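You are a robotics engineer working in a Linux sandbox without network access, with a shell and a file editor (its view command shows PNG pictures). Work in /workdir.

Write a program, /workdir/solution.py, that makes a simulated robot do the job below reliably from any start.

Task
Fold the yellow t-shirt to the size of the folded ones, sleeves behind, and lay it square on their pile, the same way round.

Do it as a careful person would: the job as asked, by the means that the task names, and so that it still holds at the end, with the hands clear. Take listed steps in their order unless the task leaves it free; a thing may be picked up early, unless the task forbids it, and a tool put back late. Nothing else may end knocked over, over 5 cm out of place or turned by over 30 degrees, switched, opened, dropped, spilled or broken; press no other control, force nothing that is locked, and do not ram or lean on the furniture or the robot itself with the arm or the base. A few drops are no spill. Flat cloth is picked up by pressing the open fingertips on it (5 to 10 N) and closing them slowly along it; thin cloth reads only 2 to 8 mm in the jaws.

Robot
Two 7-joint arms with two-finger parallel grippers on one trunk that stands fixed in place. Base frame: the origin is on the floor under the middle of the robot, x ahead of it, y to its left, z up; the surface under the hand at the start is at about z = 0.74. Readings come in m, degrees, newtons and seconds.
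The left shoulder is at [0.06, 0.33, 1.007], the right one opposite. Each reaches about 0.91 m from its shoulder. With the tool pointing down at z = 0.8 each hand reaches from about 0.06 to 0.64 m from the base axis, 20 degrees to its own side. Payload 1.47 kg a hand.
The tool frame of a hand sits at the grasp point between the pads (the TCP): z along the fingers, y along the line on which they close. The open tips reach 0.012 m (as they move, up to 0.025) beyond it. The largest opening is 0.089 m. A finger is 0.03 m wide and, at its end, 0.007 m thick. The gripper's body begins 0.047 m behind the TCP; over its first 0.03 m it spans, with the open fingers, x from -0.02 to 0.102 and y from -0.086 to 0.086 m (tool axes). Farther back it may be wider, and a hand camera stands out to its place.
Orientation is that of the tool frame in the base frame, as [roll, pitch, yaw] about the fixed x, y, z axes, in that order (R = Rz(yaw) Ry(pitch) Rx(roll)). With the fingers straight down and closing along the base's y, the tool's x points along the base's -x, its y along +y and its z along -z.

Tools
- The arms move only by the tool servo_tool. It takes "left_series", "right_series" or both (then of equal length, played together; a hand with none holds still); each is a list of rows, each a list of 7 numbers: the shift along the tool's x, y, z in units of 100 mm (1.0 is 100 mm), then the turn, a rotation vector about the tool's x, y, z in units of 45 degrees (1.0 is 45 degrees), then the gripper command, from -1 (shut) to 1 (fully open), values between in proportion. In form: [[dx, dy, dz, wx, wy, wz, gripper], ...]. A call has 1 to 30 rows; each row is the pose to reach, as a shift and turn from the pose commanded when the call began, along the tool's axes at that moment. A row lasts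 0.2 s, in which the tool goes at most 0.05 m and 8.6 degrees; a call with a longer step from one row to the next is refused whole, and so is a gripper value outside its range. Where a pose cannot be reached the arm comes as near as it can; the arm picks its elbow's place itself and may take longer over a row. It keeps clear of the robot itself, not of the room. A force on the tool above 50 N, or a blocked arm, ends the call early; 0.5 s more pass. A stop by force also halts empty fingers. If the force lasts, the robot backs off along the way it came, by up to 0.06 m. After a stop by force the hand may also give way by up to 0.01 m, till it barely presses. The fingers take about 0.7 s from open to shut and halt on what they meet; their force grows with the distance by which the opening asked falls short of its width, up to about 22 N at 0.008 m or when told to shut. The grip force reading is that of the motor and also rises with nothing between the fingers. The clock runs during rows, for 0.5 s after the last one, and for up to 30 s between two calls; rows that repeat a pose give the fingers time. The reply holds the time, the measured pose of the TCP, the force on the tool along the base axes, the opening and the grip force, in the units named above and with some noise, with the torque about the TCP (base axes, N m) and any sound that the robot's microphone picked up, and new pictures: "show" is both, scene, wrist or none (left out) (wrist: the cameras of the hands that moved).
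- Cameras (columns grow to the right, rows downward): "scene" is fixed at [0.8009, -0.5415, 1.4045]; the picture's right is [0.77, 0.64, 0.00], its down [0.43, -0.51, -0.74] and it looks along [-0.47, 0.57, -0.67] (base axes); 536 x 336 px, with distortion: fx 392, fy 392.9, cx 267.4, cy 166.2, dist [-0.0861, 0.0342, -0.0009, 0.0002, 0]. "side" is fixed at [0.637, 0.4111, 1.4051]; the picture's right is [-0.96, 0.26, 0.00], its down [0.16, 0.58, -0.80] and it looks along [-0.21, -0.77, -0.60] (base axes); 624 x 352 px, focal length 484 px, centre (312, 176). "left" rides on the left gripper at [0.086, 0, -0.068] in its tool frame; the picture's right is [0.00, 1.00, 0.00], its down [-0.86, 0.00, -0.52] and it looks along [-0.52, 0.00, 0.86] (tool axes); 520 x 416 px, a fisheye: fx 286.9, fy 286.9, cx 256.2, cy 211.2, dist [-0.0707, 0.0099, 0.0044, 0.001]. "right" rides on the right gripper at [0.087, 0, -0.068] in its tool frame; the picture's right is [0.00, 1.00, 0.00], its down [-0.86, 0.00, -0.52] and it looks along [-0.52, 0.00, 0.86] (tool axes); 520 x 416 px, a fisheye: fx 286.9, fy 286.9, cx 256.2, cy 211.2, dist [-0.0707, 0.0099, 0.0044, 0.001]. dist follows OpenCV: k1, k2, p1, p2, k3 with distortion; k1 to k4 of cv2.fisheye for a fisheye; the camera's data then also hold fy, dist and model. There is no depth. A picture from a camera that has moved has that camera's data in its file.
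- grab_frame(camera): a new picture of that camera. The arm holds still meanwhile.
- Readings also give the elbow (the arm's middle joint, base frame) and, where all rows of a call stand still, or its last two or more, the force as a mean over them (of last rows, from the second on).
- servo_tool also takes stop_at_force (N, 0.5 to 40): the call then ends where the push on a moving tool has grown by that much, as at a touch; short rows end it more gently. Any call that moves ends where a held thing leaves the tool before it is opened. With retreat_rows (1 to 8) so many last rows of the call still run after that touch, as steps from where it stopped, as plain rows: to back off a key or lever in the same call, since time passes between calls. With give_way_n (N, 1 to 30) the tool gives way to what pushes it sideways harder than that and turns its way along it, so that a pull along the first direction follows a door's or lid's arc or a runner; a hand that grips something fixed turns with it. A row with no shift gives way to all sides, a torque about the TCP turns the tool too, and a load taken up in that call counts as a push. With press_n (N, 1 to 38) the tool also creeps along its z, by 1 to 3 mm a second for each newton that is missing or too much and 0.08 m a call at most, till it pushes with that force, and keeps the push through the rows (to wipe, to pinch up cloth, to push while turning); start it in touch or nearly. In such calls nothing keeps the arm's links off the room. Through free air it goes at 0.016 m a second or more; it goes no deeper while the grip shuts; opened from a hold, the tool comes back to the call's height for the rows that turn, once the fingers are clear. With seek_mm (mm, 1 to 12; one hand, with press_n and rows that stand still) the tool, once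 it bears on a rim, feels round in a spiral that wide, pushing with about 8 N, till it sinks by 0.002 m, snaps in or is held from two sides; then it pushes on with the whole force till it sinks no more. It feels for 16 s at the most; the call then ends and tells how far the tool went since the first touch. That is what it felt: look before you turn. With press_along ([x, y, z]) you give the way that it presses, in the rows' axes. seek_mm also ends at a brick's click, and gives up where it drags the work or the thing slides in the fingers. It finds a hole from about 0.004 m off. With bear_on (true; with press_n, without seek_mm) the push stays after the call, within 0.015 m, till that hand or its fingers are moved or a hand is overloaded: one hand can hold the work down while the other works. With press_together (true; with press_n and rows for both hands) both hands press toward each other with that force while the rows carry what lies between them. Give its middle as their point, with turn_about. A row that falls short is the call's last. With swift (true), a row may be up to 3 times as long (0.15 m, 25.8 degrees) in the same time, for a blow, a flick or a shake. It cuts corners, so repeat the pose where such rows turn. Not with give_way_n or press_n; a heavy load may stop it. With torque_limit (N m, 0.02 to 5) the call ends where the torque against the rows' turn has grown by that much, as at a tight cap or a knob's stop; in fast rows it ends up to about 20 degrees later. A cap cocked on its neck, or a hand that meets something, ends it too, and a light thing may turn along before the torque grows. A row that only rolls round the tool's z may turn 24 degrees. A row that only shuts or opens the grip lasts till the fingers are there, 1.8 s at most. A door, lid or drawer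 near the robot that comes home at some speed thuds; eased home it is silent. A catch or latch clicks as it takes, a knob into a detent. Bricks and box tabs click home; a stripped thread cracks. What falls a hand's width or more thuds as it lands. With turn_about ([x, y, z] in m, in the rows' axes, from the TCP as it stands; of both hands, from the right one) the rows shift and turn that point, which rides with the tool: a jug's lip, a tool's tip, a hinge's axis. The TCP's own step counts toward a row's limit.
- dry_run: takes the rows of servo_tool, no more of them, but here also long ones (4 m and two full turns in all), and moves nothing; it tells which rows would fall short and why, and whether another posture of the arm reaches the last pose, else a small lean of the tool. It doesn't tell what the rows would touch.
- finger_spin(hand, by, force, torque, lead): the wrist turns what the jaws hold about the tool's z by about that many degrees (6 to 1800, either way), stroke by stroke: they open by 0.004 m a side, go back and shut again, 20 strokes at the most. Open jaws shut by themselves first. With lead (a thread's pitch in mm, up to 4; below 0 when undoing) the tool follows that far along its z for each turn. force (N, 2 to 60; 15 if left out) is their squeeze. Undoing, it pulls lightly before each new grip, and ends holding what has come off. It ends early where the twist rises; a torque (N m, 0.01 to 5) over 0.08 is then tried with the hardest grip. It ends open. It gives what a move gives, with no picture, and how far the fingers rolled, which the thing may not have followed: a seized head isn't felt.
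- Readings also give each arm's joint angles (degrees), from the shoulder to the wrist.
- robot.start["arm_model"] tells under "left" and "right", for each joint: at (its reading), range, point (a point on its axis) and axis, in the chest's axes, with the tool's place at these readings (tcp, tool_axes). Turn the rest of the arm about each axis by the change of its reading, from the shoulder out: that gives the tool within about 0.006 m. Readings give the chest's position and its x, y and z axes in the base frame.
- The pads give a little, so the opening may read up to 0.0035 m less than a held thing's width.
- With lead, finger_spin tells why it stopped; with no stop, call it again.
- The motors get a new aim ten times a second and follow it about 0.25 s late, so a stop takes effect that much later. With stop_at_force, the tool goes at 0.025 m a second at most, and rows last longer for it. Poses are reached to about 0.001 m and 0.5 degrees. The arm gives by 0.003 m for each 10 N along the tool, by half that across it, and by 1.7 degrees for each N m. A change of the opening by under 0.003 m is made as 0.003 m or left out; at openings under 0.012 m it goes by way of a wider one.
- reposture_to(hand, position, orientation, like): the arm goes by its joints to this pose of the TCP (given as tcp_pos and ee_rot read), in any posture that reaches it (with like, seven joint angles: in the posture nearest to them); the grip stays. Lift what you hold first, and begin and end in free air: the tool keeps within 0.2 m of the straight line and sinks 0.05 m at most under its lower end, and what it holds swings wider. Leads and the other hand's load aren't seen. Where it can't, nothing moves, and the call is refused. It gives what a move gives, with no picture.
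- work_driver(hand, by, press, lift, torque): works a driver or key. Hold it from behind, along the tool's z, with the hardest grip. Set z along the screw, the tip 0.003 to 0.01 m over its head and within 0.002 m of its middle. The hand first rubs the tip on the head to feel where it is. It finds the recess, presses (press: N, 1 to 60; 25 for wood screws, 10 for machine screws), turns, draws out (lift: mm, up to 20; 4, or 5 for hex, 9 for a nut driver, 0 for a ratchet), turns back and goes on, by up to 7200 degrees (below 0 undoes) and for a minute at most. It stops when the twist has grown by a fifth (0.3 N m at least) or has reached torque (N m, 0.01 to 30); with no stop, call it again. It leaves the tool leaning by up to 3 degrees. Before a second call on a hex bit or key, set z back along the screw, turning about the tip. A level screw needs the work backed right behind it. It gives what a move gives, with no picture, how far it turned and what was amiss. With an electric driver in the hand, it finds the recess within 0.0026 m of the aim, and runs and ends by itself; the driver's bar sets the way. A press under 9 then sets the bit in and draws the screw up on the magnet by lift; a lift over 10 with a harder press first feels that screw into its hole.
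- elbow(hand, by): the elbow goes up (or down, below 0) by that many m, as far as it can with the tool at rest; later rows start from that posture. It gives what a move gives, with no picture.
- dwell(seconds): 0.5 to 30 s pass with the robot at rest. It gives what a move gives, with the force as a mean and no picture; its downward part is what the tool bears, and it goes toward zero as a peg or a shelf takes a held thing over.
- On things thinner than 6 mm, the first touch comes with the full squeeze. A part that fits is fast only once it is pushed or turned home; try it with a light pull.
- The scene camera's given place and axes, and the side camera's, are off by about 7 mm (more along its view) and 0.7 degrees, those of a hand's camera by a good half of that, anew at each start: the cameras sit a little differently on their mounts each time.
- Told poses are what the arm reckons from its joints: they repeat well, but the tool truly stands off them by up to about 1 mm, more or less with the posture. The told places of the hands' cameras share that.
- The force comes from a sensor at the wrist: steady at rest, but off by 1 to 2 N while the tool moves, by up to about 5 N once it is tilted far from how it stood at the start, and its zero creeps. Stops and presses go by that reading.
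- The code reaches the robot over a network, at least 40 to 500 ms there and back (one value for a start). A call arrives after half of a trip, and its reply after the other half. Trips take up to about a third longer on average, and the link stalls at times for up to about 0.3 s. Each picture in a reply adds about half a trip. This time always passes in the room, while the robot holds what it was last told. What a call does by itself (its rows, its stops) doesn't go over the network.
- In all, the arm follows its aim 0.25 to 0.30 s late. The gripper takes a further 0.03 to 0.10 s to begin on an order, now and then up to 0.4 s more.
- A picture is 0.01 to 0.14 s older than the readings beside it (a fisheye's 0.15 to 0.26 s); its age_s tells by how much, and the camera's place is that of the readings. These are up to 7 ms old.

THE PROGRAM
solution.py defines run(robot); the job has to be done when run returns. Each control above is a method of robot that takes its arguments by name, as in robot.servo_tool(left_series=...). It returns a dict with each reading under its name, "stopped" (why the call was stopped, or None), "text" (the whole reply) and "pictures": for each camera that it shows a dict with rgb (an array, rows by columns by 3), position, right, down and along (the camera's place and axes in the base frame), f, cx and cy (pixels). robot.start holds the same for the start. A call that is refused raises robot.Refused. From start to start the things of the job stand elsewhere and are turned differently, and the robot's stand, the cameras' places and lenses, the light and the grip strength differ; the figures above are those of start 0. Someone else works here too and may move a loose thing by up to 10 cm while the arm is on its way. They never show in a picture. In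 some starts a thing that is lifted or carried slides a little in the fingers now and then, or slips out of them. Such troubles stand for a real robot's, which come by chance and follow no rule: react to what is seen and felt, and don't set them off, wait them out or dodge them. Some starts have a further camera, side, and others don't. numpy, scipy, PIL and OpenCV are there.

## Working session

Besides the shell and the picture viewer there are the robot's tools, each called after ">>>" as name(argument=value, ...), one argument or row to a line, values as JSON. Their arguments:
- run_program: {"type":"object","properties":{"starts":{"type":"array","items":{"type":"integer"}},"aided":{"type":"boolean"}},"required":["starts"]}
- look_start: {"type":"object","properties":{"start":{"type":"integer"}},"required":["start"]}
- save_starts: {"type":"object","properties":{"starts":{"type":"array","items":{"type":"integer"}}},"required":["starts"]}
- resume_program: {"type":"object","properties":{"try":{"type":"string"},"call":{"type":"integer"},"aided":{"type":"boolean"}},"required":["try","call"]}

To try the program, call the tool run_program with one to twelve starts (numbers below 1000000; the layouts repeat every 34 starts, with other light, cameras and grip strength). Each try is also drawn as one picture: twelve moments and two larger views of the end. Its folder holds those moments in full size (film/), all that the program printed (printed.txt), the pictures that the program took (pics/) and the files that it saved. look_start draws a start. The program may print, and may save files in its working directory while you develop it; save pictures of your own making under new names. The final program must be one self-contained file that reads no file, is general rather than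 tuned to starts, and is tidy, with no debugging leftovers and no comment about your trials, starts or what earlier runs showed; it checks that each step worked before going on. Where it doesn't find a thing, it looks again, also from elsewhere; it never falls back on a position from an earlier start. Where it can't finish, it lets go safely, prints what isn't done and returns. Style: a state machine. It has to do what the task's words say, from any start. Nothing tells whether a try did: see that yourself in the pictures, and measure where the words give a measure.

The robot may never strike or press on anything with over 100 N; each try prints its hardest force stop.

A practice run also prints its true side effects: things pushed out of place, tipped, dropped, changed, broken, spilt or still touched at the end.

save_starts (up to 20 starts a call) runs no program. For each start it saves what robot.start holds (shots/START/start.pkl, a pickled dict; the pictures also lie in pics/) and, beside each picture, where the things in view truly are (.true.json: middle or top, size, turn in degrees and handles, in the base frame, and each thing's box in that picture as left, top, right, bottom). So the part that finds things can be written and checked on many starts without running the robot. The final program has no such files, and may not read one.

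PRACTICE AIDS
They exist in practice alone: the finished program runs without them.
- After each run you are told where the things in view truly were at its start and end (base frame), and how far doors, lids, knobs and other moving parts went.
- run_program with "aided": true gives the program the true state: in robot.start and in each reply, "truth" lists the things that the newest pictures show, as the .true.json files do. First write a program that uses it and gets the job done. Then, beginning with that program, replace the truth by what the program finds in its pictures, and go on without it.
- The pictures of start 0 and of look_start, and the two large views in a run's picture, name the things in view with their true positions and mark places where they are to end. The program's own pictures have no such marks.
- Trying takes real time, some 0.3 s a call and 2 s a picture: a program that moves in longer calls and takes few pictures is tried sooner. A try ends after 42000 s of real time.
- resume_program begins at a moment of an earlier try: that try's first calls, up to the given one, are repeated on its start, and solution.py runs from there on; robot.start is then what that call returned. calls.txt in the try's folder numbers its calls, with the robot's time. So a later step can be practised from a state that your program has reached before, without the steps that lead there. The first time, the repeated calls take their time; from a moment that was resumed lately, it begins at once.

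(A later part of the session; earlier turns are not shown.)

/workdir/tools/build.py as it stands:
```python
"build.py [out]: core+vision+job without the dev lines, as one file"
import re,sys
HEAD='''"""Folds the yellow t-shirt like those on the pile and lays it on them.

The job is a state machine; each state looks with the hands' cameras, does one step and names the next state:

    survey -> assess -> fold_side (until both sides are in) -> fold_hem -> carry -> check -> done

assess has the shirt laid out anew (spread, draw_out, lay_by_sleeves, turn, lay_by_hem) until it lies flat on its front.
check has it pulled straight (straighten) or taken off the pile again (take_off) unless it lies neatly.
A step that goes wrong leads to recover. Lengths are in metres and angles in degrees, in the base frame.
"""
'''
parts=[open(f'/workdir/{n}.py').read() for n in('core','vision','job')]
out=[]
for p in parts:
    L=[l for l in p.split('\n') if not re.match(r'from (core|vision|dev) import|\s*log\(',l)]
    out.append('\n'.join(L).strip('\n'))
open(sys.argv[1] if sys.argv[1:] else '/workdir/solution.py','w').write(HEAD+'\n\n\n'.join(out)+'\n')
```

```bash
cd /workdir && python3 tools/build.py && wc -l solution.py && cat solution.py | sed -n 1,560p
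```

```text
1387 solution.py
"""Folds the yellow t-shirt like those on the pile and lays it on them.

The job is a state machine; each state looks with the hands' cameras, does one step and names the next state:

    survey -> assess -> fold_side (until both sides are in) -> fold_hem -> carry -> check -> done

assess has the shirt laid out anew (spread, draw_out, lay_by_sleeves, turn, lay_by_hem) until it lies flat on its front.
check has it pulled straight (straighten) or taken off the pile again (take_off) unless it lies neatly.
A step that goes wrong leads to recover. Lengths are in metres and angles in degrees, in the base frame.
"""
import functools
import itertools

import numpy as np
import cv2
from scipy.ndimage import gaussian_filter1d, map_coordinates
from scipy.optimize import minimize
from scipy.spatial.transform import Rotation

HANDS = ("left", "right")
SIDE = {"left": 1, "right": -1}
SHOULDER = {"left": np.array([0.06, 0.33, 1.007]), "right": np.array([0.06, -0.33, 1.007])}
PARK = {"left": np.array([0.27, 0.50, 1.13]), "right": np.array([0.27, -0.50, 1.13])}
WRIST_BACK, WRIST_SIDE, ARM_RANGE = 0.247, 0.076, (0.165, 0.638)
OPEN = 0.089
DOWN = np.diag([-1.0, 1.0, -1.0])
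CAMERA_AT = np.array([0.086, 0.0, -0.068])
CAMERA_TILT = 31.2


def unit(v):
    v = np.asarray(v, float)
    return v / (np.linalg.norm(v) + 1e-12)


def heading(v):
    return float(np.degrees(np.arctan2(v[1], v[0])))


def direction(deg):
    return np.array([np.cos(np.radians(deg)), np.sin(np.radians(deg))])


def normal(v):
    return np.array([-v[1], v[0]])


def wrap(deg):
    return (deg + 180.0) % 360.0 - 180.0


def at(xy, z):
    return np.array([xy[0], xy[1], z], float)


def tip_length(width):
    """How far the fingertips reach beyond the TCP at this opening."""
    return np.sqrt(0.055 ** 2 - (width / 2 - 0.009) ** 2) - 0.030


class Pose:
    """A hand's place, its yaw (the heading of the side without the camera), the lean of
    its fingers from the vertical (a level vector, in degrees) and its opening."""

    def __init__(self, p, yaw, lean=(0.0, 0.0), width=OPEN):
        self.p, self.yaw = np.array(p, float), float(yaw)
        self.lean, self.width = np.array(lean, float), float(width)

    @property
    def R(self):
        tilt, turn = (cv2.Rodrigues(np.radians(axis))[0] for axis in ([self.lean[1], -self.lean[0], 0.0], [0.0, 0.0, self.yaw]))
        return tilt @ turn @ DOWN

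    @property
    def tip(self):
        return self.p + self.R[:, 2] * tip_length(self.width)

    def but(self, **changes):
        return Pose(**{"p": self.p, "yaw": self.yaw, "lean": self.lean, "width": self.width, **changes})

    def moved(self, shift):
        return self.but(p=self.p + shift)

    def towards(self, other, f):
        return Pose(self.p + f * (other.p - self.p), self.yaw + f * (other.yaw - self.yaw),
                    self.lean + f * (other.lean - self.lean), other.width)

    @staticmethod
    def read(reply, hand, near_yaw, width):
        R = Rotation.from_euler("xyz", reply[hand + "_ee_rot"], degrees=True).as_matrix()
        lean = unit(R[:2, 2]) * np.degrees(np.arccos(np.clip(-R[2, 2], -1, 1)))
        upright = Pose((0, 0, 0), 0, lean).R @ DOWN
        yaw = heading(-(upright.T @ R)[:2, 0])
        return Pose(reply[hand + "_tcp_pos"], near_yaw + wrap(yaw - near_yaw), lean, width)


def azimuth(hand, p):
    return heading(np.asarray(p)[:2] - SHOULDER[hand][:2])


def middle_yaw(hand, p):
    """The yaw at which the last joint is in the middle of its range."""
    return azimuth(hand, p) + (180.0 if hand == "left" else -180.0)


def own_yaw(hand, p, yaw):
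    middle = middle_yaw(hand, p)
    return middle + wrap(yaw - middle)


def twist(hand, p, yaw):
    """By how many degrees the last joint comes near an end of its range."""
    return max(0.0, abs(yaw - middle_yaw(hand, p)) - 120)


def stretch(hand, pose):
    """The distance from the shoulder to the wrist."""
    axis = pose.R[:, 2]
    v = pose.p - WRIST_BACK * axis - SHOULDER[hand]
    along = v @ axis
    return float(np.hypot(along, np.linalg.norm(v - along * axis) - WRIST_SIDE))


def camera_pose(hand, eye, yaw, tilt):
    """The pose that puts the hand's camera at `eye`, looking `tilt` degrees towards `yaw`."""
    pose = Pose(eye, own_yaw(hand, eye, yaw), direction(yaw) * (tilt - CAMERA_TILT))
    return pose.moved(-pose.R @ CAMERA_AT)


def fingers_at(tip, yaw, lean, width, finger=0):
    """The pose with the lowest point of the fingertips at the height of `tip`, and over it
    the middle between them, or the pad of the finger on the tool's +y or -y side."""
    pose = Pose((0, 0, 0), yaw, lean, width)
    R, reach = pose.R, tip_length(width)
    p = tip - R @ np.array([0.0, finger * width / 2, reach])
    p[2] = tip[2] - R[2, 2] * reach + 0.013 * abs(R[2, 0]) + (width / 2 + 0.006) * abs(R[2, 1])
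    return pose.but(p=p)


def in_range(hand, pose, beyond=0.0):
    """Whether the pose lies in the arm's easy range, or no more than so far beyond it."""
    return ARM_RANGE[0] <= stretch(hand, pose) <= ARM_RANGE[1] + beyond


def reaching(hand, tip, yaw, lean=(0.0, 0.0), width=0.0, beyond=0.0):
    """The fingertips at `tip`, leaned as little more to or from the shoulder as the arm's range needs;
    None if there is no such lean."""
    way = direction(azimuth(hand, tip))
    if stretch(hand, fingers_at(tip, yaw, lean, width)) < ARM_RANGE[0]:
        way = -way
    poses = (fingers_at(tip, yaw, np.add(lean, way * angle), width) for angle in range(0, 110, 2))
    return next((pose for pose in poses if in_range(hand, pose, beyond) and np.hypot(*pose.lean) <= 75), None)


def parked(hand):
    return Pose(PARK[hand], middle_yaw(hand, PARK[hand]))


def joined(*stations):
    """The hands' ways through these stations, each of which gives a pose for every hand."""
    return {hand: [station[hand] for station in stations] for hand in stations[0]}


class Arms:
    """Moves the hands through poses given in the base frame."""

    def __init__(self, robot):
        self.robot, self.reply = robot, dict(robot.start)
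        self.pose = {}
        for hand in HANDS:
            width = self.reply[hand + "_grip_width"]
            width = 0.0 if width < 0.02 else width
            self.pose[hand] = Pose.read(self.reply, hand, 0.0, width)

    def force(self, hand):
        return np.array(self.reply[hand + "_contact_force"])

    def width(self, hand):
        return self.reply[hand + "_grip_width"]

    def rows(self, hand, poses):
        p0, R0 = self.pose[hand].p, self.pose[hand].R
        return [[*map(float, R0.T @ (q.p - p0) * 10),
                 *map(float, Rotation.from_matrix(R0.T @ q.R).as_rotvec(degrees=True) / 45),
                 float(np.clip(2 * q.width / OPEN - 1, -1, 1))] for q in poses]

    def fill(self, ways, step, turn):
        """Cuts the hands' ways, played together, into rows of at most that step and turn."""
        count = max(len(way) for way in ways.values())
        ways = {h: [self.pose[h]] + way + way[-1:] * (count - len(way)) for h, way in ways.items()}
        steps = np.broadcast_to(step, count)
        paths = {h: [] for h in ways}
        for i in range(count):
            n = 1
            for way in ways.values():
                a, b = way[i], way[i + 1]
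                angle = np.hypot(b.yaw - a.yaw, np.linalg.norm(b.lean - a.lean))
                n = max(n, int(np.ceil(max(np.linalg.norm(b.p - a.p) / steps[i], angle / turn))))
            for h, way in ways.items():
                paths[h] += [way[i].towards(way[i + 1], (k + 1) / n) for k in range(n)]
        return paths

    def blocked(self, ways):
        """Whether the hands could not follow these ways."""
        if any(pose is None for way in ways.values() for pose in way):
            return True
        paths = self.fill(ways, 0.4, 100.0)
        return "fall short" in self.robot.dry_run(**{h + "_series": self.rows(h, path[:30]) for h, path in paths.items()})["text"]

    def move(self, ways, step=0.045, turn=8.0, hold=0, **options):
        """Plays the ways; true if the hands arrived."""
        ways = {h: list(way) if isinstance(way, (list, tuple)) else [way] for h, way in ways.items()}
        if any(pose is None for way in ways.values() for pose in way):
            return False
        paths = {h: path + path[-1:] * hold for h, path in self.fill(ways, step, turn).items()}
        while True:
            part = {h: path[:self.call_length(paths)] for h, path in paths.items()}
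            reply = self.robot.servo_tool(**{h + "_series": self.rows(h, path) for h, path in part.items()}, **options)
            self.reply.update({"pictures": {}, **reply})
            arrived = all([self.note(h, path) for h, path in part.items()]) and not reply["stopped"]
            paths = {h: path[len(part[h]):] for h, path in paths.items()}
            if not arrived or not any(paths.values()):
                return arrived

    def call_length(self, paths):
        """So many rows go into one call: 30 at most, and less than half a turn."""
        for k in range(1, 30):
            if any(k >= len(path) or abs(path[k].yaw - self.pose[h].yaw) > 160 for h, path in paths.items()):
                return k
        return 30

    def note(self, hand, path):
        """Keeps track of the commanded pose; under load it is not the measured one."""
        aim = path[-1]
        here = np.array(self.reply[hand + "_tcp_pos"])
        nearest = min(path[::-1], key=lambda q: np.linalg.norm(q.p - here))
        read = Pose.read(self.reply, hand, nearest.yaw, aim.width)
        arrived = np.linalg.norm(read.p - aim.p) < 0.012 and abs(read.yaw - aim.yaw) < 6
        pressing = arrived and not self.reply["stopped"] and self.force(hand)[2] > 2.5
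        self.pose[hand] = aim if pressing else read
        return arrived

    def wound_up(self, hand):
        """Whether the shoulder's joints have drifted far from the posture with the elbow up."""
        joints = self.reply[hand + "_joint angles"]
        return abs(joints[0]) > 110 or abs(joints[2]) > 45

    def reposture(self, hand, pose):
        """Goes to the pose by the joints, ending with the elbow up and the wrist untwisted."""
        turn = 1.0 if hand == "right" else -1.0
        like = [turn * azimuth(hand, pose.p), -20.0, 0.0, 115.0, 0.0, 85.0, 0.0]
        rpy = Rotation.from_matrix(pose.R).as_euler("xyz", degrees=True)
        self.reply.update(self.robot.reposture_to(hand=hand, position=pose.p.tolist(), orientation=rpy.tolist(), like=like))
        self.pose[hand] = Pose.read(self.reply, hand, pose.yaw, self.pose[hand].width)


# ---------------------------------------------------------------- seeing

TABLE = 0.74
GRIPPER_IN_PICTURE = np.array([[0, 416], [0, 325], [70, 300], [108, 232], [160, 232], [182, 300], [170, 348], [342, 348],
                               [330, 300], [352, 232], [404, 232], [442, 300], [520, 325], [520, 416]], np.int32)
HALF_SHIRT = np.array([[0.0, 0.156], [0.25, 0.156], [0.25, 0.19], [0.335, 0.235], [0.39, 0.135], [0.423, 0.057], [0.432, 0.046],
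                       [0.428, 0.0]])
SHIRT = np.vstack([HALF_SHIRT, HALF_SHIRT[-2::-1] * [1, -1]])
SHIRT_LENGTH, HALF_BODY, ARMPIT = 0.432, 0.156, 0.25


def project(picture, points):
    """The columns and rows at which a hand's fisheye camera sees these points."""
    x, y, z = ((points - picture["position"]) @ picture[axis] for axis in ("right", "down", "along"))
    r = np.hypot(x, y) + 1e-9
    angle = np.arctan2(r, z)
    bent = angle * (1 + sum(k * angle ** (2 * i + 2) for i, k in enumerate(picture["dist"]))) / r
    return np.float32(picture["cx"] + picture["f"] * bent * x), np.float32(picture["cy"] + picture["fy"] * bent * y)


def mount_error(picture):
    """How far a hand's camera sits off its told place (right, down, along), from where it sees the open fingertips."""
    sin, cos = np.sin(np.radians(CAMERA_TILT)), np.cos(np.radians(CAMERA_TILT))
    axes = np.array([[0.0, 1.0, 0.0], [-cos, 0.0, -sin], [-sin, 0.0, cos]])
    camera = {**picture, "position": CAMERA_AT, "right": axes[0], "down": axes[1], "along": axes[2]}
    edges = [((-15, 45.5, -10), (-15, 45.5, 12), (0, -1, 0)), ((-15, 45.5, 12), (15, 45.5, 12), (0, -1, 0)),
             ((15, 47, 12), (15, 51, 12), (1, 0, 0.6)), ((15, 53, 12), (15, 53, -2), (0, 1, 0))]
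    rim, out = (np.vstack([part, part * [1, -1, 1]]) / 1000 for part in (
        np.vstack([np.linspace(a, b, 8) for a, b, _ in edges]), np.repeat([e[2] for e in edges], 8, axis=0)))
    shifts = np.mgrid[-0.008:0.008:33j, -0.008:0.008:33j, -0.014:0.014:29j].reshape(3, -1).T
    rim = rim - (shifts @ axes)[:, None]
    light = np.log(picture["rgb"].mean(axis=2, dtype=np.float32) + 30)
    outside, inside = (cv2.remap(light, *project(camera, rim + s * 0.7 * out), cv2.INTER_LINEAR) for s in (1, -1))
    contrast = (outside - inside).mean(axis=1)
    return shifts[np.argmax(contrast)] if contrast.max() > 0.2 else np.zeros(3)


def table_colour(picture):
    """The table's redness and blueness in a picture that it fills for the most part."""
    r, g, b = np.float32(picture["rgb"][20:230, 100:420]).reshape(-1, 3).T + 4
    warm = (r > 1.03 * g) & (g > b)
    return np.median(np.log(r / g)[warm]), np.median((b / g)[warm])


def along_outline(points, gap):
    """Points at even gaps along a closed outline."""
    ring = np.vstack([points, points[:1]])
    run = np.r_[0, np.cumsum(np.linalg.norm(np.diff(ring, axis=0), axis=1))]
    marks = np.arange(0, run[-1], gap)
    return np.stack([np.interp(marks, run, ring[:, k]) for k in (0, 1)], axis=1)


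def disc(cells):
    return cv2.getStructuringElement(cv2.MORPH_ELLIPSE, (cells, cells))


class Frame:
    """An origin on the table with an axis `u` and, to its left, an axis `v`."""

    def __init__(self, origin, angle):
        self.origin, self.angle = np.array(origin, float), float(angle)
        self.u = direction(angle)
        self.v = normal(self.u)

    def place(self, uv):
        return self.origin + np.asarray(uv) @ np.array([self.u, self.v])

    def local(self, xy):
        return (np.asarray(xy) - self.origin) @ np.array([self.u, self.v]).T

    def outside(self, xy, size):
        """How far these places lie outside a rectangle of that size round the origin."""
        return np.linalg.norm(np.maximum(np.abs(self.local(xy)) - size / 2, 0), axis=-1)


class View:
    """A picture laid flat on a level plane as a grid of cells, with colours taken against the table's."""

    def __init__(self, picture, z, centre, half=0.4, cell=0.002):
        self.low, self.cell, self.z = np.asarray(centre) - half, cell, z
        steps = np.arange(0, 2 * half, cell)
        self.xy = self.low + np.stack(np.meshgrid(steps, steps, indexing="ij"), axis=-1)
        pixels = project(picture, np.dstack([self.xy, np.full(self.xy.shape[:2], z)]))
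        usable = cv2.circle(np.zeros(picture["rgb"].shape[:2], np.uint8), (int(picture["cx"]), int(picture["cy"])), 268, 1, -1)
        cv2.fillPoly(usable, [GRIPPER_IN_PICTURE], 0)
        self.seen = cv2.erode(cv2.remap(usable, *pixels, cv2.INTER_NEAREST), disc(5)) > 0
        self.rgb = cv2.remap(np.float32(picture["rgb"]), *pixels, cv2.INTER_LINEAR)
        r, g, b = np.moveaxis(cv2.GaussianBlur(self.rgb, (0, 0), 0.002 / cell) + 4, 2, 0)
        red, blue = picture["table colour"]
        for _ in range(2):
            self.red, self.blue = np.log(r / g) - red, b / g / blue
            wood = self.seen & (np.abs(self.red) < 0.13) & (np.abs(self.blue - 1) < 0.2)
            if wood.sum() > 500:
                red, blue = red + np.median(self.red[wood]), blue * np.median(self.blue[wood])
        self.light = g / np.median(g[wood if wood.sum() > 500 else self.seen])
        self.print_colour = self.seen & (self.red > 0.28)

    def read(self, layer, xy):
        """The layer's values at these places."""
        cells = np.moveaxis((np.asarray(xy) - self.low) / self.cell, -1, 0)
        return map_coordinates(layer, cells, order=1, mode="nearest")

    def patches(self, colour, least):
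        """The patches with at least so many square metres of that colour, each with the print on it, the biggest first."""
        mask = cv2.morphologyEx(np.uint8(colour | self.print_colour), cv2.MORPH_CLOSE, disc(3))
        count, labels = cv2.connectedComponents(cv2.morphologyEx(mask, cv2.MORPH_OPEN, disc(3)))
        areas = np.bincount(labels[colour], minlength=count + 1)[1:] * self.cell ** 2
        return (Patch(self, labels == 1 + k) for k in np.argsort(-areas) if areas[k] > least)

    def yellow(self):
        return self.seen & (self.blue < 0.78) & (np.abs(self.red) < 0.28) & (self.light > 0.3)

    def shirt(self):
        sure = self.yellow()
        if sure.sum() * self.cell ** 2 < 0.006:
            return None
        level = 0.55 + 0.45 * np.median(self.blue[sure])
        return next(self.patches(self.seen & (self.blue < level) & (self.red > -0.2) & (self.light > 0.15), 0.006), None)

    def teal(self):
        return self.seen & (self.red < -0.3) & (self.blue < 1.5) & (self.light > 0.25)

    def pile_top(self):
        return next((top for top in self.patches(self.teal(), 0.015) if top.shows_print), None)

    def bare(self):
        """The cells that show the bare table."""
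        return self.seen & (np.abs(self.red) < 0.13) & (np.abs(self.blue - 1) < 0.2) & (self.light > 0.4)


class Patch:
    """A piece of cloth as seen in a view."""

    def __init__(self, view, mask):
        ring = max(cv2.findContours(np.uint8(mask), cv2.RETR_EXTERNAL, cv2.CHAIN_APPROX_NONE)[0], key=cv2.contourArea)
        self.view, self.mask = view, cv2.drawContours(np.zeros(mask.shape, np.uint8), [ring], 0, 1, -1) > 0
        self.cells = view.xy[self.mask]
        self.centre, self.area = self.cells.mean(axis=0), len(self.cells) * view.cell ** 2
        self.outline = along_outline(view.low + ring[:, 0, ::-1] * view.cell, 0.002)
        self.length = 2 * cv2.minEnclosingCircle(ring)[1] * view.cell
        inner, outer = (cv2.distanceTransform(np.uint8(m), cv2.DIST_L2, 5) for m in (self.mask, ~self.mask))
        self.depth_map = (inner - outer) * view.cell
        self.print_cells = view.xy[self.mask & view.print_colour]
        self.shows_print = len(self.print_cells) * view.cell ** 2 > 2e-4
        self.cut_off = (cv2.dilate(np.uint8(self.mask), disc(5)) > view.seen).sum() * view.cell > 0.06

    def depth(self, xy):
        """How far these places lie inside the outline."""
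        return self.view.read(self.depth_map, xy)

    def near(self, xy, radius):
        return self.cells[np.linalg.norm(self.cells - xy, axis=1) < radius]

    def still_there(self, picture, xy):
        """Whether a new picture shows the cloth round that place as this one does."""
        view = View(picture, self.view.z, xy, 0.2)
        depth, near = self.depth(view.xy), np.linalg.norm(view.xy - xy, axis=2) < 0.06
        changed = (view.bare() & (depth > 0.01)) | (view.yellow() & (depth < -0.01))
        return np.sum(changed & near) <= 0.2 * np.sum((view.bare() | view.yellow()) & near)

    def corners(self):
        """The outline's jutting corners, each as its tip, the way into the cloth and its angle."""
        kernel = np.float32(disc(2 * round(0.035 / self.view.cell) + 1))
        angles = 360 * self.view.read(cv2.filter2D(np.float32(self.mask), -1, kernel / kernel.sum()), self.outline)
        corners = []
        for angle, tip in sorted(zip(angles, self.outline), key=lambda c: c[0]):
            if angle < 145 and all(np.linalg.norm(tip - c[0]) > 0.05 for c in corners):
                corners.append((tip, unit(self.near(tip, 0.05).mean(axis=0) - tip), angle))
        return corners

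    def box(self, frame):
        """The lowest and the highest (u, v) of the cloth in that frame."""
        points = frame.local(self.outline)
        return points.min(axis=0), points.max(axis=0)


def fit_flat_shirt(cloth, edge):
    """The frame (hem's middle, towards the collar) in which the outline of the flat shirt's body best fits the cloth,
    and how much of that outline it then matches. The sleeves may lie as they like, and so may what hangs over the table's edge."""
    rim = along_outline(SHIRT, 0.008)
    rim = rim[(rim[:, 0] < ARMPIT - 0.02) | (np.abs(rim[:, 1]) < 0.13)]
    middle = np.array([0.215, 0.0])

    def frame(p):
        return Frame(p[:2] - direction(p[2]) * middle[0], p[2])

    def misfit(p, soft):
        places = frame(p).place(rim)
        gaps = cloth.depth(places) - np.clip(p[3], -0.002, 0.006)
        gaps = np.where(gaps < 0, np.minimum(0, gaps + np.clip(edge - places[:, 0], 0, 0.04)), gaps)
        return np.mean(gaps ** 2 / (gaps ** 2 + soft ** 2))

    starts = sorted((np.r_[cloth.centre, a, 0.0] for a in range(-180, 180, 10)), key=lambda p: misfit(p, 0.03))
    fits = []
    for p in starts[:4]:
        for soft in (0.025, 0.008):
            simplex = np.vstack([p, p + np.diag([0.01, 0.01, 4.0, 0.002])])
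            p = minimize(misfit, p, args=(soft,), method="Nelder-Mead",
                         options={"initial_simplex": simplex, "xatol": 0.05, "fatol": 1e-4}).x
        fits.append((misfit(p, 0.012), frame(p)))
    error, best = min(fits, key=lambda fit: fit[0])
    return best, 1 - error


def stitching(cloth):
    """For each point of the outline, how clearly a line of stitches runs along inside it; plain cloth gives about 1."""
    view, smooth = cloth.view, gaussian_filter1d(cloth.outline, 5, axis=0, mode="wrap")
    along = np.roll(smooth, -1, axis=0) - np.roll(smooth, 1, axis=0)
    inward = along[:, ::-1] * [-1, 1] / (np.linalg.norm(along, axis=1, keepdims=True) + 1e-9)
    inward *= np.sign(cloth.depth(smooth + 0.01 * inward).mean())
    places = smooth[:, None] + np.arange(0, 0.06, 0.001)[:, None] * inward[:, None]
    shade = gaussian_filter1d(view.read(np.log(view.rgb @ [1, 1, 2] + 8), places), 3, axis=0, mode="wrap")
    groove = np.minimum(shade[:, :-6], shade[:, 6:]) - shade[:, 3:-3]
    return groove[:, :27].max(axis=1) / max(np.percentile(groove[:, 27:].max(axis=1), 40), 0.004)


def find_hem(cloth):
    """The longest straight, stitched stretch of the outline, as its frame (middle, into the cloth) and its length;
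    no frame if there is none longer than a cuff, or only part of an edge that is too long for the hem."""
    outline, stitched = cloth.outline, np.clip(stitching(cloth) / 2 - 0.7, 0, 1)
    bends = cv2.approxPolyDP(np.float32(outline), 0.005, True)[:, 0]
    best = (0.0, None, 0.0)
    for i, j in itertools.permutations([np.linalg.norm(outline - bend, axis=1).argmin() for bend in bends], 2):
        stretch = np.arange(i, j if j > i else j + len(outline)) % len(outline)
        length, frame = np.linalg.norm(outline[j] - outline[i]), Frame((outline[i] + outline[j]) / 2, heading(outline[j] - outline[i]) + 90)
        straight = np.ptp(frame.local(outline[stretch])[:, 0]) < 0.012 + 0.03 * length
        if straight and 0.15 < length < 0.335 and stitched[stretch].mean() > 0.35:
            if cloth.depth(frame.place([[0.025, 0]]))[0] < 0:
                frame = Frame(frame.origin, frame.angle + 180)
            u, v = frame.local(outline).T
            if np.ptp(v[u < 0.04]) < 0.41:
                best = max(best, (length * (0.1 + stitched[stretch].mean()), frame, length), key=lambda found: found[0])
    return best[1:]


def find_sleeves(cloth, hem, held):
    """The corners that jut out farthest to the right and to the left of the upper body, seen from the hem;
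    places that were last held count for less. None if there are no two such corners."""
    corners = [corner for corner in cloth.corners() if hem.local(corner[0])[0] > 0.11]

    def jut(side, tip):
        return side * hem.local(tip)[1] - 0.04 * any(np.linalg.norm(tip - place) < 0.05 for place in held)

    sleeves = [max(corners, key=lambda corner: jut(side, corner[0])) for side in (-1, 1) if corners]
    return sleeves if sleeves and hem.v @ (sleeves[1][0] - sleeves[0][0]) > 0.22 else None


def fit_folded(patch):
    """The frame (middle, towards the collar) and the length and width of a folded shirt that shows its print."""
    towards = heading(patch.centre - patch.print_cells.mean(axis=0))
    frame = Frame(patch.centre, towards)
    for _ in range(3):
        points, (low, high) = frame.local(patch.outline), patch.box(frame)
        sides = points[np.abs(points[:, 0] - (low[0] + high[0]) / 2) < 0.3 * (high[0] - low[0])]
        slope = np.mean([np.polyfit(*sides[s * (sides[:, 1] - sides[:, 1].mean()) > 0].T, 1)[0] for s in (1, -1)])
        frame = Frame(patch.centre, frame.angle + np.degrees(np.arctan(slope)))
    low, high = patch.box(frame)
    return Frame(frame.place((low + high) / 2), frame.angle), high - low


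def departures(cloth, pile, pile_size):
    """The ways in which the shirt departs from one folded neatly on the pile, each as a share of what is allowed."""
    if not cloth.shows_print:
        return {"its front is not up": np.inf}
    (frame, size), (low, high) = fit_folded(cloth), cloth.box(pile)
    u, v = frame.local(cloth.outline).T
    middle = np.abs(u) < size[0] / 2 - 0.025
    edges = [v[middle & (v > 0)], -v[middle & (v < 0)], -u[(np.abs(v) < size[1] / 2 - 0.025) & (u < 0)]]
    jut = max(outer.max() - np.median(edge) for outer, edge in zip((v, -v, -u), edges))
    beside = [cloth.depth(top.outline) for top in cloth.view.patches(cloth.view.teal() & ~cloth.mask, 2e-4)]
    bare = max((-depths.min() for depths in beside if depths.max() > -0.006), default=0.0)
    return {"it is not of the pile's size": np.abs(size - pile_size).max() / 0.025,
            "it is off the pile's edges": max(np.abs(np.r_[-low, high] - np.tile(pile_size / 2, 2)).max() / 0.025, bare / 0.03),
            "it is not square on the pile": abs(wrap(frame.angle - pile.angle)) / 8.5,
            "its collar is off the middle": abs(frame.local(cloth.print_cells)[:, 1].mean()) / 0.024,
            "a part of it sticks out": jut / 0.015}


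def find_on_table(pictures):
    """The shirt's middle and the pile's in pictures of the whole table, each None if it is not in view."""
    shirts = [View(picture, TABLE, (0.6, 0.0), 0.8, 0.004).shirt() for picture in pictures]
    tops = [View(picture, TABLE + 0.05, (0.6, 0.0), 0.8, 0.004).pile_top() for picture in pictures]
    return [max(filter(None, patches), key=lambda patch: patch.area).centre if any(patches) else None for patches in (shirts, tops)]


class Table:
    """The table's near edge and the room between the things on it, the shirt and the pile aside."""

    def __init__(self, pictures, pile, pile_size):
        views = [View(picture, TABLE, (0.6, 0.0), 0.8, 0.004) for picture in pictures]
        self.view, x, y = views[0], views[0].xy[:, 0, 0], views[0].xy[0, :, 1]
        free = np.any([view.bare() for view in views], axis=0)
        for shirt in filter(None, (view.shirt() for view in views)):
            free |= shirt.depth_map > -0.02
        ahead = np.abs(y + 0.1) < 0.25
        seen = np.any([view.seen for view in views], axis=0)
        self.edge = x[(free[:, ahead].sum(axis=1) <= 0.5 * seen[:, ahead].sum(axis=1)) & (x < 0.5)].max()
        free[x < self.edge + 0.015] = True
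        free |= pile.outside(self.view.xy, pile_size) < 0.09
        free = cv2.morphologyEx(np.uint8(free), cv2.MORPH_CLOSE, disc(3))
        self.room_map = cv2.distanceTransform(free, cv2.DIST_L2, 5) * self.view.cell

    def room(self, xy, radii=0.0):
        """How far the worst of these places, or of the discs round them, is from anything that stands on the table."""
```

```bash
cd /workdir && sed -n 560,990p solution.py
```

```text
        """How far the worst of these places, or of the discs round them, is from anything that stands on the table."""
        return float((self.view.read(self.room_map, xy) - radii).min())


# ---------------------------------------------------------------- handling cloth

HOVER, HANG = 0.10, 0.44
PRESS, GIVE = 4.5, 0.0003
SHUTTING = (0.1, 0.22, 0.36, 0.52, 0.68, 0.84, 1.0)
ONE_LAYER = 0.001


def hand_balls(pose):
    """The centres and radii of balls that cover the hand in that pose: fingers, body, camera and wrist."""
    half = pose.width / 2
    balls = np.array([(0, half + 0.003, 0.008, 0.016), (0, half + 0.02, -0.03, 0.022), (0, 0.025, -0.075, 0.034),
                      (0.086, 0, -0.07, 0.026), (0.05, 0, -0.1, 0.02),
                      (0, 0, -0.12, 0.043), (0, 0, -0.16, 0.043), (0, 0, -0.2, 0.045), (0, 0, -WRIST_BACK, 0.052)])
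    balls = np.vstack([balls, balls[:3] * [1, -1, 1, 1]])
    return pose.p + balls[:, :3] @ pose.R.T, balls[:, 3]


def hand_gap(left, right):
    """The room between the hands in these poses."""
    (a, a_radii), (b, b_radii) = hand_balls(left), hand_balls(right)
    return (np.linalg.norm(a[:, None] - b, axis=2) - a_radii[:, None] - b_radii).min()


class Trouble(Exception):
    """A step did not work."""


class OutOfReach(Trouble):
    """The arms cannot make a move, and have not begun it."""


class Unfinished(Exception):
    """The job cannot be finished."""


class Grip:
    """A pinch: the fingertips come down at `inner` and `outer` and meet at that share of the way between them.
    With a tilt, the inner finger stays higher, on top of the cloth."""

    def __init__(self, inner, outer, meet=0.0, tilt=0.0, z=TABLE, drawback=0.0):
        self.inner, self.outer, self.tilt, self.z, self.drawback = inner, outer, tilt, z, drawback
        self.spot = inner + meet * (outer - inner)
        self.inward, self.width = unit(inner - outer), float(np.linalg.norm(inner - outer))

    def keep_beyond(self, x):
        """Moves the grip away from the robot until both fingers come down beyond that line."""
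        shift = [max(0.0, x - min(self.inner[0], self.outer[0])), 0.0]
        self.inner, self.outer, self.spot = self.inner + shift, self.outer + shift, self.spot + shift

    def poses(self, hand, splay=(0.0, 0.0)):
        """The open hand on the cloth, either way round, each with its drawback. It leans by `splay` as nearly as the arm's range allows."""
        found = []
        for side in (90, -90):
            yaw = own_yaw(hand, self.spot, heading(self.inward) + side)
            along = direction(yaw)
            leans = [(abs(rock - along @ splay) + 2 * max(0, abs(rock) - max(16, np.hypot(*splay))) + max(2 * tilt, -6 * tilt), rock, tilt)
                     for rock in range(-40, 23, 2) for tilt in range(-12, 13, 2)]
            for cost, rock, tilt in sorted(leans):
                pose = self.shut(Pose((0, 0, 0), yaw, along * rock + self.inward * (self.tilt + tilt)), 0)
                if in_range(hand, pose) and stretch(hand, pose.moved([0, 0, HOVER])) < ARM_RANGE[1] + 0.009:
                    found.append((cost + self.drawback + twist(hand, pose.p, yaw), pose))
                    break
        return found

    def shut(self, pose, share):
        """The hand when it has shut by that share."""
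        tip = at(self.inner + share * (self.spot - self.inner), self.z)
        return fingers_at(tip, pose.yaw, pose.lean, self.width * (1 - share), np.sign(pose.R[:2, 1] @ self.inward))


def flat_grip(spot, across, z=TABLE):
    """Both fingers come down on the cloth and meet at that spot."""
    return Grip(spot + 0.025 * across, spot - 0.025 * across, meet=0.5, z=z)


def corner_grip(tip, inward, angle):
    """Across a corner, where it is about as wide as the open fingers."""
    return flat_grip(tip + inward * np.clip(0.029 / np.tan(np.radians(angle / 2)), 0.014, 0.03), normal(inward))


def edge_grip(cloth, place, inward, depth, width, **details):
    """Over the cloth's edge where the line through `place` along `inward` meets it."""
    frame = Frame(place, heading(inward))
    line = np.arange(-0.08, 0.08, 0.001)
    inside = cloth.depth(frame.place(np.stack(np.meshgrid(line, np.linspace(-0.012, 0.012, 7)), axis=-1))) > 0
    if not inside.any():
        raise Trouble("there is no cloth where its edge should be")
    edges = line[np.argmax(inside[inside.any(axis=1)], axis=1)]
    inner = np.median(edges) + depth
    return Grip(frame.place([inner, 0]), frame.place([max(min(inner - width, edges.min() - 0.008), inner - OPEN), 0]), **details)


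def end_grips(cloth, frame, side, inset, depth, turns, **details):
    """Grips over the cloth's end that lies against `u`, so far in from its corner on that side: straight, or turned towards the side."""
    points = frame.local(cloth.cells) * [1, side]
    points = points[(points[:, 0] < 0.07) & (points[:, 1] > 0.04)]
    if not len(points):
        raise Trouble("a corner of the shirt is not there")
    corner = points[np.argmax(points[:, 1] - points[:, 0])]
    edge = points[np.abs(points[:, 0] - corner[0] - 0.015) < 0.006, 1].max(initial=corner[1])
    place = frame.place([corner[0] + 0.015, side * (edge - inset)])
    return [edge_grip(cloth, place, direction(frame.angle - side * turn), depth, depth + 0.018, drawback=0.5 * abs(turn), **details)
            for turn in turns]


def leaving(hand, pose, way, width):
    """The way on which a hand opens and draws off the cloth, along `way` and then up."""
    if pose is None:
        return [None]
    tip = pose.tip + at(way * width / 2, -0.013 * abs(pose.R[2, 0]))
    steps = ((0.0, 0.0), (0.012, 0.005), (0.025, 0.035), (0.025, HOVER))
    return [reaching(hand, tip + at(way * shift, rise), pose.yaw, pose.lean, width) for shift, rise in steps]


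class Hands(Arms):
    """Looks, pinches and lets go with the hands."""

    def __init__(self, robot):
        super().__init__(robot)
        self.mount = {hand: mount_error(robot.start["pictures"][hand]) for hand in HANDS}
        self.table_colour = {}

    def go(self, ways, *args, **options):
        if not self.move(ways, *args, **options):
            raise Trouble(self.reply["stopped"] or "a hand did not arrive")

    def travel(self, poses, **options):
        """Empty hands go quickly to these poses; a hand without one goes out of the way."""
        ways = {h: poses.get(h) or parked(h) for h in HANDS if h in poses or np.linalg.norm(self.pose[h].p - PARK[h]) > 0.05}
        if ways:
            self.go(ways, 0.12, 20, swift=True, **options)

    def park(self):
        """Takes the hands out of the way, the one nearer to the robot first."""
        for hand in sorted(HANDS, key=lambda h: self.pose[h].p[0]):
            if not self.move({hand: parked(hand)}, 0.12, 20, swift=True) or self.wound_up(hand):
                self.unwind([hand])

    def unwind(self, hands):
        for hand in hands:
            try:
                self.reposture(hand, parked(hand))
            except self.robot.Refused:
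                self.move({hand: parked(hand)})

    def picture(self, hand):
        """The picture that came with the last move, with the camera's place put right."""
        picture = {key: np.array(value) for key, value in self.reply["pictures"][hand].items()}
        picture["position"] = picture["position"] + self.mount[hand] @ [picture[axis] for axis in ("right", "down", "along")]
        picture["table colour"] = self.table_colour.setdefault(hand, table_colour(picture))
        return picture

    def look(self, eyes, tilt):
        """Pictures from the hands' cameras at these places, looking down and a little towards the robot."""
        self.travel({h: camera_pose(h, eye, 180, tilt) for h, eye in eyes.items()}, hold=2, show="wrist")
        pictures = [self.picture(h) for h in eyes]
        self.unwind(filter(self.wound_up, HANDS))
        return pictures

    def look_at(self, hand, place, height, aside=0.0):
        """A picture from that height over a place, which shows clear of the fingers."""
        eye = np.array([max(place[0], 0.42), place[1] + aside, place[2] + height])
        while True:
            tilt = 19 + np.degrees(np.arctan2(eye[0] - place[0], eye[2] - place[2]))
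            if stretch(hand, camera_pose(hand, eye, 180, tilt)) < ARM_RANGE[1]:
                return self.look({hand: eye}, tilt)[0]
            eye = eye + 0.01 * unit(SHOULDER[hand] - eye)

    def can(self, pinches, ways):
        """Whether the hands can come down for these pinches and then follow these ways, an idle hand out of the way."""
        busy = {h: [pose.moved([0, 0, HOVER]), pose] + ways[h] for h, (_, pose) in pinches.items()}
        return not self.blocked({h: busy.get(h, [parked(h)]) for h in HANDS})

    def feel(self, hand, pose):
        """The height at which the fingertips touch something, from above that pose down to the table."""
        self.travel({hand: pose.moved([0, 0, HOVER])})
        self.move({hand: pose.moved([0, 0, TABLE - pose.tip[2]])}, stop_at_force=4.0)
        return self.pose[hand].tip[2]

    def pinch(self, pinches, cloth):
        """Presses the open fingertips on the cloth and shuts them along it. A pinch is a grip and the hand's pose for it."""
        poses = {h: pose for h, (_, pose) in pinches.items()}
        self.travel({h: pose.moved([0, 0, HOVER]) for h, pose in poses.items()}, hold=1, show="wrist")
        if not all(cloth.still_there(self.picture(h), grip.spot) for h, (grip, _) in pinches.items()):
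            raise Trouble("the shirt has been moved")
        free = {h: self.force(h)[2] for h in poses}
        self.go({h: pose.moved([0, 0, 0.014]) for h, pose in poses.items()}, stop_at_force=10.0)
        self.go(poses, 0.0075)
        sink = dict.fromkeys(poses, 0.0)
        for _ in range(5):
            push = {h: self.force(h)[2] - free[h] for h in poses}
            for h in poses:
                sink[h] += 0.002 if push[h] < 1.5 else GIVE * (np.clip(push[h], PRESS, 1.6 * PRESS) - push[h])
            if min(push.values()) >= 1.5:
                break
            self.go({h: pose.moved([0, 0, -sink[h]]) for h, pose in poses.items()})
        else:
            raise Trouble("the fingers do not feel the table")
        self.go({h: [grip.shut(pose, share).moved([0, 0, -sink[h]]) for share in SHUTTING] for h, (grip, pose) in pinches.items()})
        self.expect_hold(pinches, "the pinch caught no cloth")

    def holding(self):
        return [h for h in HANDS if self.pose[h].width < 0.005 and self.width(h) > ONE_LAYER]

    def expect_hold(self, hands, complaint="the shirt slipped from the fingers"):
        if set(hands) - set(self.holding()):
            raise Trouble(complaint)

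    def let_go(self, away, width):
        """Opens the hands and draws them off the cloth, each along its direction."""
        if not self.move({h: leaving(h, self.pose[h], way, width) for h, way in away.items()}):
            self.clear()

    def clear(self):
        """Opens the hands wherever they are and lifts them clear of the cloth."""
        ways = {}
        for hand in HANDS:
            if self.pose[hand].p[2] < TABLE + 0.2 or self.pose[hand].width < 0.005:
                pose = self.pose[hand].but(width=max(self.pose[hand].width, 0.03))
                raised = reaching(hand, at(pose.tip, max(pose.tip[2], TABLE + 0.2)), pose.yaw, pose.lean, pose.width)
                ways[hand] = [pose.moved([0, 0, 0.004]), raised or pose.moved([0, 0, 0.05])]
        if ways and not self.move(ways):
            for hand, way in ways.items():
                self.move({hand: way[-1]})


# ---------------------------------------------------------------- the job

ATTEMPTS = 3
# How far inside the pile's width a side is creased at the hem and at the collar, when folded by one hand and by two.
CREASE_INSETS = {1: (0.021, 0.018), 2: (0.014, 0.011)}
# Where along the body the hem's corner, the waist and the sleeve begin and end.
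FLAP_ENDS = (-0.04, 0.025, ARMPIT - 0.02, SHIRT_LENGTH)


class Job:
    """Each state looks, does one step of the job and names the state that comes next."""

    def __init__(self, robot):
        self.hands = Hands(robot)
        self.table = self.pile = self.pile_size = self.pile_height = None
        self.cloth = self.shirt_at = self.hem = self.body = None
        self.sleeves = self.front_up = self.resume = None
        self.lays, self.holds, self.attempt = [None], [], 1
        self.mishaps = self.pulls = 0

    # -- looking

    def look_round(self):
        """Pictures of the whole table, from four places."""
        return [picture for y in (0.32, 0.15)
                for picture in self.hands.look({"left": at((0.5, y), TABLE + 0.55), "right": at((0.5, -y), TABLE + 0.55)}, 10)]

    def find_shirt(self, height=0.5, z=TABLE + 0.004):
        """Looks at the shirt from above, again and from elsewhere until the whole of it is in view."""
        for aside in (0.0, 0.0, 0.05, -0.05):
            hand = "left" if self.shirt_at[1] > 0 else "right"
            self.cloth = View(self.hands.look_at(hand, at(self.shirt_at, z), height, aside), z, self.shirt_at).shirt()
            if self.cloth and not self.cloth.cut_off:
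                self.shirt_at = self.cloth.centre
                return self.cloth
            height += 0.06
            self.shirt_at = self.cloth.centre if self.cloth else find_on_table(self.look_round())[0]
            if self.shirt_at is None:
                break
        raise Unfinished("the yellow shirt is not in view")

    def find_pile(self, near):
        """Measures the top of the pile from two sides, looking round for it if it is not wholly in view.
        The print on it gives its height; its rounded edges hide a little of its size."""
        def tops(z):
            return [View(picture, z, near, 0.3).pile_top() for picture in pictures]

        levels = TABLE + np.array([0.04, 0.08])
        for _ in range(3):
            if near is not None:
                pictures = [self.hands.look_at("left", at(near, TABLE), 0.48, aside) for aside in (0.09, -0.09)]
                seen = [tops(z) for z in levels]
                if all(top and not top.cut_off for pair in seen for top in pair):
                    break
            near = find_on_table(self.look_round())[1]
        else:
            raise Unfinished("the pile is not in view")
        gaps = [np.subtract(*(top.print_cells[:, 1].mean() for top in pair)) for pair in seen]
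        self.pile_height = np.polyfit(gaps, levels, 1)[1]
        frames, sizes = zip(*map(fit_folded, tops(self.pile_height)))
        self.pile = Frame(np.mean([f.origin for f in frames], axis=0), heading(sum(f.u for f in frames)))
        self.pile_size = np.mean(sizes, axis=0) + [0.013, 0.009]

    def on_pile(self, cloth):
        return np.mean(self.pile.outside(cloth.cells, self.pile_size) == 0) > 0.15

    def begin_afresh(self, reason):
        """Counts a failed attempt at folding; true if there is to be another."""
        print(f"Attempt {self.attempt}: {reason}.")
        self.attempt += 1
        return self.attempt <= ATTEMPTS

    # -- choosing places and grips

    def place_for(self, outline, angles, nearest, drawback, length=np.inf):
        """The frame in which cloth of that outline has room on the table with the least drawback, that length of it no nearer to the robot
        than `nearest`. Turned towards the robot, it is drawn nearer as far as the hands need to reach the corners at its origin."""
        rim, rated = np.vstack([along_outline(outline * [1, share], 0.02) for share in (1, 0.4)]), []
        for angle, y in itertools.product(angles, np.arange(-0.5, 0.3, 0.01)):
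            frame = Frame((nearest - Frame((0, 0), angle).place(rim[rim[:, 0] < length])[:, 0].min(), y), angle)
            arms = [frame.place([0.03, -SIDE[h] * 0.075]) - SHOULDER[h][:2] for h in HANDS]
            beyond_reach = max(np.linalg.norm(arm) - 0.73 - 0.055 * (unit(arm) @ frame.v) ** 2 for arm in arms)
            drawn = max(0.0, 1.15 * beyond_reach) if frame.u[0] < -0.8 else 0.0
            frame = Frame(frame.origin - [drawn, 0], angle)
            room = min(self.table.room(frame.place(rim)), self.pile.outside(frame.place(rim), self.pile_size).min() + 0.012)
            overhang = max(0.0, self.table.edge + 0.015 - nearest + drawn)
            rated.append((100 * max(0.0, 0.1 - room) ** 2 + 50 * max(0.0, 0.055 - room) + 100 * overhang ** 2 + drawback(frame), frame))
        return min(rated, key=lambda r: r[0])[1]

    def place_to_spread(self, width):
        """Where the shirt can be laid down from two holds that far apart."""
        side = width / 2 + 0.025
        outline = np.array([[0, side], [0.1, side], [0.3, 0.15], [0.45, 0.13], [0.45, -0.13], [0.3, -0.15], [0.1, -side], [0, -side]])
        return self.place_for(outline, [0], max(self.table.edge + 0.045, 0.29), lambda frame: abs(frame.origin[1]))

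    def place_to_draw_out(self, hand):
        """Where the shirt can be drawn out to its full length from one hold."""
        def drawback(frame):
            end = frame.place([0.5, 0])
            return abs(frame.place([0.25, 0])[1]) + max(0.0, end[0] - 0.65) + 3 * max(0.0, np.linalg.norm(end - SHOULDER[hand][:2]) - 0.72)

        outline = np.array([[0, 0.07], [0.5, 0.09], [0.5, -0.09], [0, -0.07]])
        return self.place_for(outline, range(-75, 1, 15), max(self.table.edge + 0.045, 0.33), drawback)

    def place_to_turn(self):
        """Where the hem can be laid down so that either hand reaches either of its corners."""
        def drawback(frame):
            reach = np.linalg.norm(frame.place([0.2, 0.15]) - SHOULDER["left"][:2])
            return abs(frame.origin[1]) + 0.004 * abs(frame.angle + 90 - 100 * frame.origin[1]) + 4 * max(0.0, reach - 0.85)

        outline = np.array([[-0.02, 0.16], [0.36, 0.17], [0.36, -0.17], [-0.02, -0.16]])
        return self.place_for(outline, range(-105, -84, 5), max(self.table.edge + 0.025, 0.31), drawback, 0.04)

    def place_to_fold(self):
        """Where the shirt can lie flat with its collar towards the robot, with room for a hand beside each corner of the hem.
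        A little to the right, the arms pass each other best when they fold a side together."""
        corner = np.array([[0.0, 0.185], [0.05, 0.185], [0.1, HALF_BODY]])
        outline = np.vstack([corner, SHIRT[1:-1], corner[::-1] * [1, -1]])
        return self.place_for(outline, range(165, 205, 5), max(self.table.edge + 0.035, 0.3),
                              lambda frame: abs(frame.place([0.15, 0])[1] + 0.12) + 0.005 * abs(frame.angle - 180))

    def meets_pile(self, pose):
        centres, radii = hand_balls(pose)
        gaps = np.hypot(self.pile.outside(centres[:, :2], self.pile_size), np.maximum(centres[:, 2] - self.pile_height, 0))
        return np.any(gaps < radii + 0.008)

    def can(self, pinches, ways):
        """Whether the hands can make these pinches and then follow these ways, clear of the pile and of each other."""
        return (all(pose and not self.meets_pile(pose) for way in ways.values() for pose in way)
                and (len(ways) == 1 or min(map(hand_gap, *ways.values())) > 0.005) and self.hands.can(pinches, ways))

    def pinches(self, hand, grips, splay=(0.0, 0.0)):
        """The ways for that hand to take one of these grips, each with its drawback; things close by count as one.
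        No finger comes down beside the table, where it would catch on the edge."""
        def crowding(centres, radii):
            return 4000 * max(0.0, 0.04 - self.table.room(centres[:, :2], radii))

        for grip in grips:
            grip.keep_beyond(self.table.edge + 0.01)
        return [(drawback + crowding(*hand_balls(pose)), grip, pose)
                for grip in grips for drawback, pose in grip.poses(hand, splay) if not self.meets_pile(pose)]

    def singles(self, grips):
        """The ways for one hand to take one of these grips, each with its drawback."""
        return [(drawback + 100 * np.linalg.norm(pose.p - SHOULDER[h]), {h: (grip, pose)})
                for h in HANDS for drawback, grip, pose in self.pinches(h, grips)]

    def pairs(self, grips, splays=(0,)):
        """The ways for both hands to take their grips together, each with its drawback.
        The wrists lean apart by the least of these angles that leaves room between the hands."""
        line, found = unit(grips["left"][0].spot - grips["right"][0].spot), {}
        for splay in splays:
            for pair in itertools.product(*(self.pinches(h, grips[h], -SIDE[h] * splay * line) for h in HANDS)):
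                drawbacks, taken, poses = zip(*pair)
                if hand_gap(*poses) > 0.012:
                    cameras_between = sum(SIDE[h] * direction(pose.yaw) @ line > 0.5 for h, pose in zip(HANDS, poses))
                    found.setdefault((*taken, *(round(pose.yaw) for pose in poses)),
                                     (sum(drawbacks) + 2 * splay + 40 * cameras_between ** 2, dict(zip(HANDS, zip(taken, poses)))))
        return list(found.values())

    # -- moving the cloth

    def take_up(self, pinches):
        """Pinches the shirt in order to lift it; what is known of the way it was laid then no longer holds."""
        self.hands.pinch(pinches, self.cloth)
        self.lays.append(None)
        self.front_up, self.hem, self.holds = None, None, []

    def hang_and_lay(self, name, grips, across, place_for, travels, drag=0.0):
        """Takes the shirt up with both hands, draws it taut and lays it down so that it trails along `u` from the origin of the frame
        that `place_for` gives for its width. `across` gives for each hand the way towards the other one in the cloth."""
        hands, front_up = self.hands, self.front_up
        span = grips["left"][0].spot - grips["right"][0].spot
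        gap = max(0.2, np.linalg.norm(span) - 0.02)
        wide = max(gap + 0.04, 0.3)
        place = place_for(wide)
        line = place.v if place.u[0] > -0.8 else -place.v
        turns_over = (normal(self.cloth.centre - grips["left"][0].spot) @ span) * (place.v @ line) < 0

        def hold(yaws, u, height, gap):
            return {h: reaching(h, at(place.place([u, 0]) + SIDE[h] * line * gap / 2, TABLE + height), yaws[h]) for h in HANDS}

        def laying(yaws, travel, gap):
            slope = [(share * travel, share * (travel - drag) + 0.01) for share in (0.8, 0.4)]
            return [hold(yaws, u, height, gap) for u, height in ((travel, HANG), *slope, (0.015, 0.025), (0.0, 0.012))]

        options = []
        for drawback, pinches in self.pairs(grips):
            yaws = {h: pose.yaw + wrap(heading(-SIDE[h] * line) - heading(across[h])) for h, (_, pose) in pinches.items()}
            drawback += sum(twist(h, place.origin + SIDE[h] * line * 0.15, yaws[h]) for h in HANDS)
            options += [(drawback + 300 * (travels[0] - travel), travel, pinches, yaws) for travel in travels]
        for _, travel, pinches, yaws in sorted(options, key=lambda option: option[0])[:30]:
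            raised = {h: reaching(h, at(grip.spot, TABLE + 0.2), pose.yaw, pose.lean) for h, (grip, pose) in pinches.items()}
            ways = joined(raised, hold(yaws, travel, HANG, gap), *laying(yaws, travel, wide))
            if self.can(pinches, {h: way + leaving(h, way[-1], -place.u, 0.03)[2:] for h, way in ways.items()}):
                break
        else:
            raise OutOfReach("the arms cannot take the shirt up by these corners")
        self.take_up(pinches)
        self.shirt_at = place.place([0.2, 0])
```

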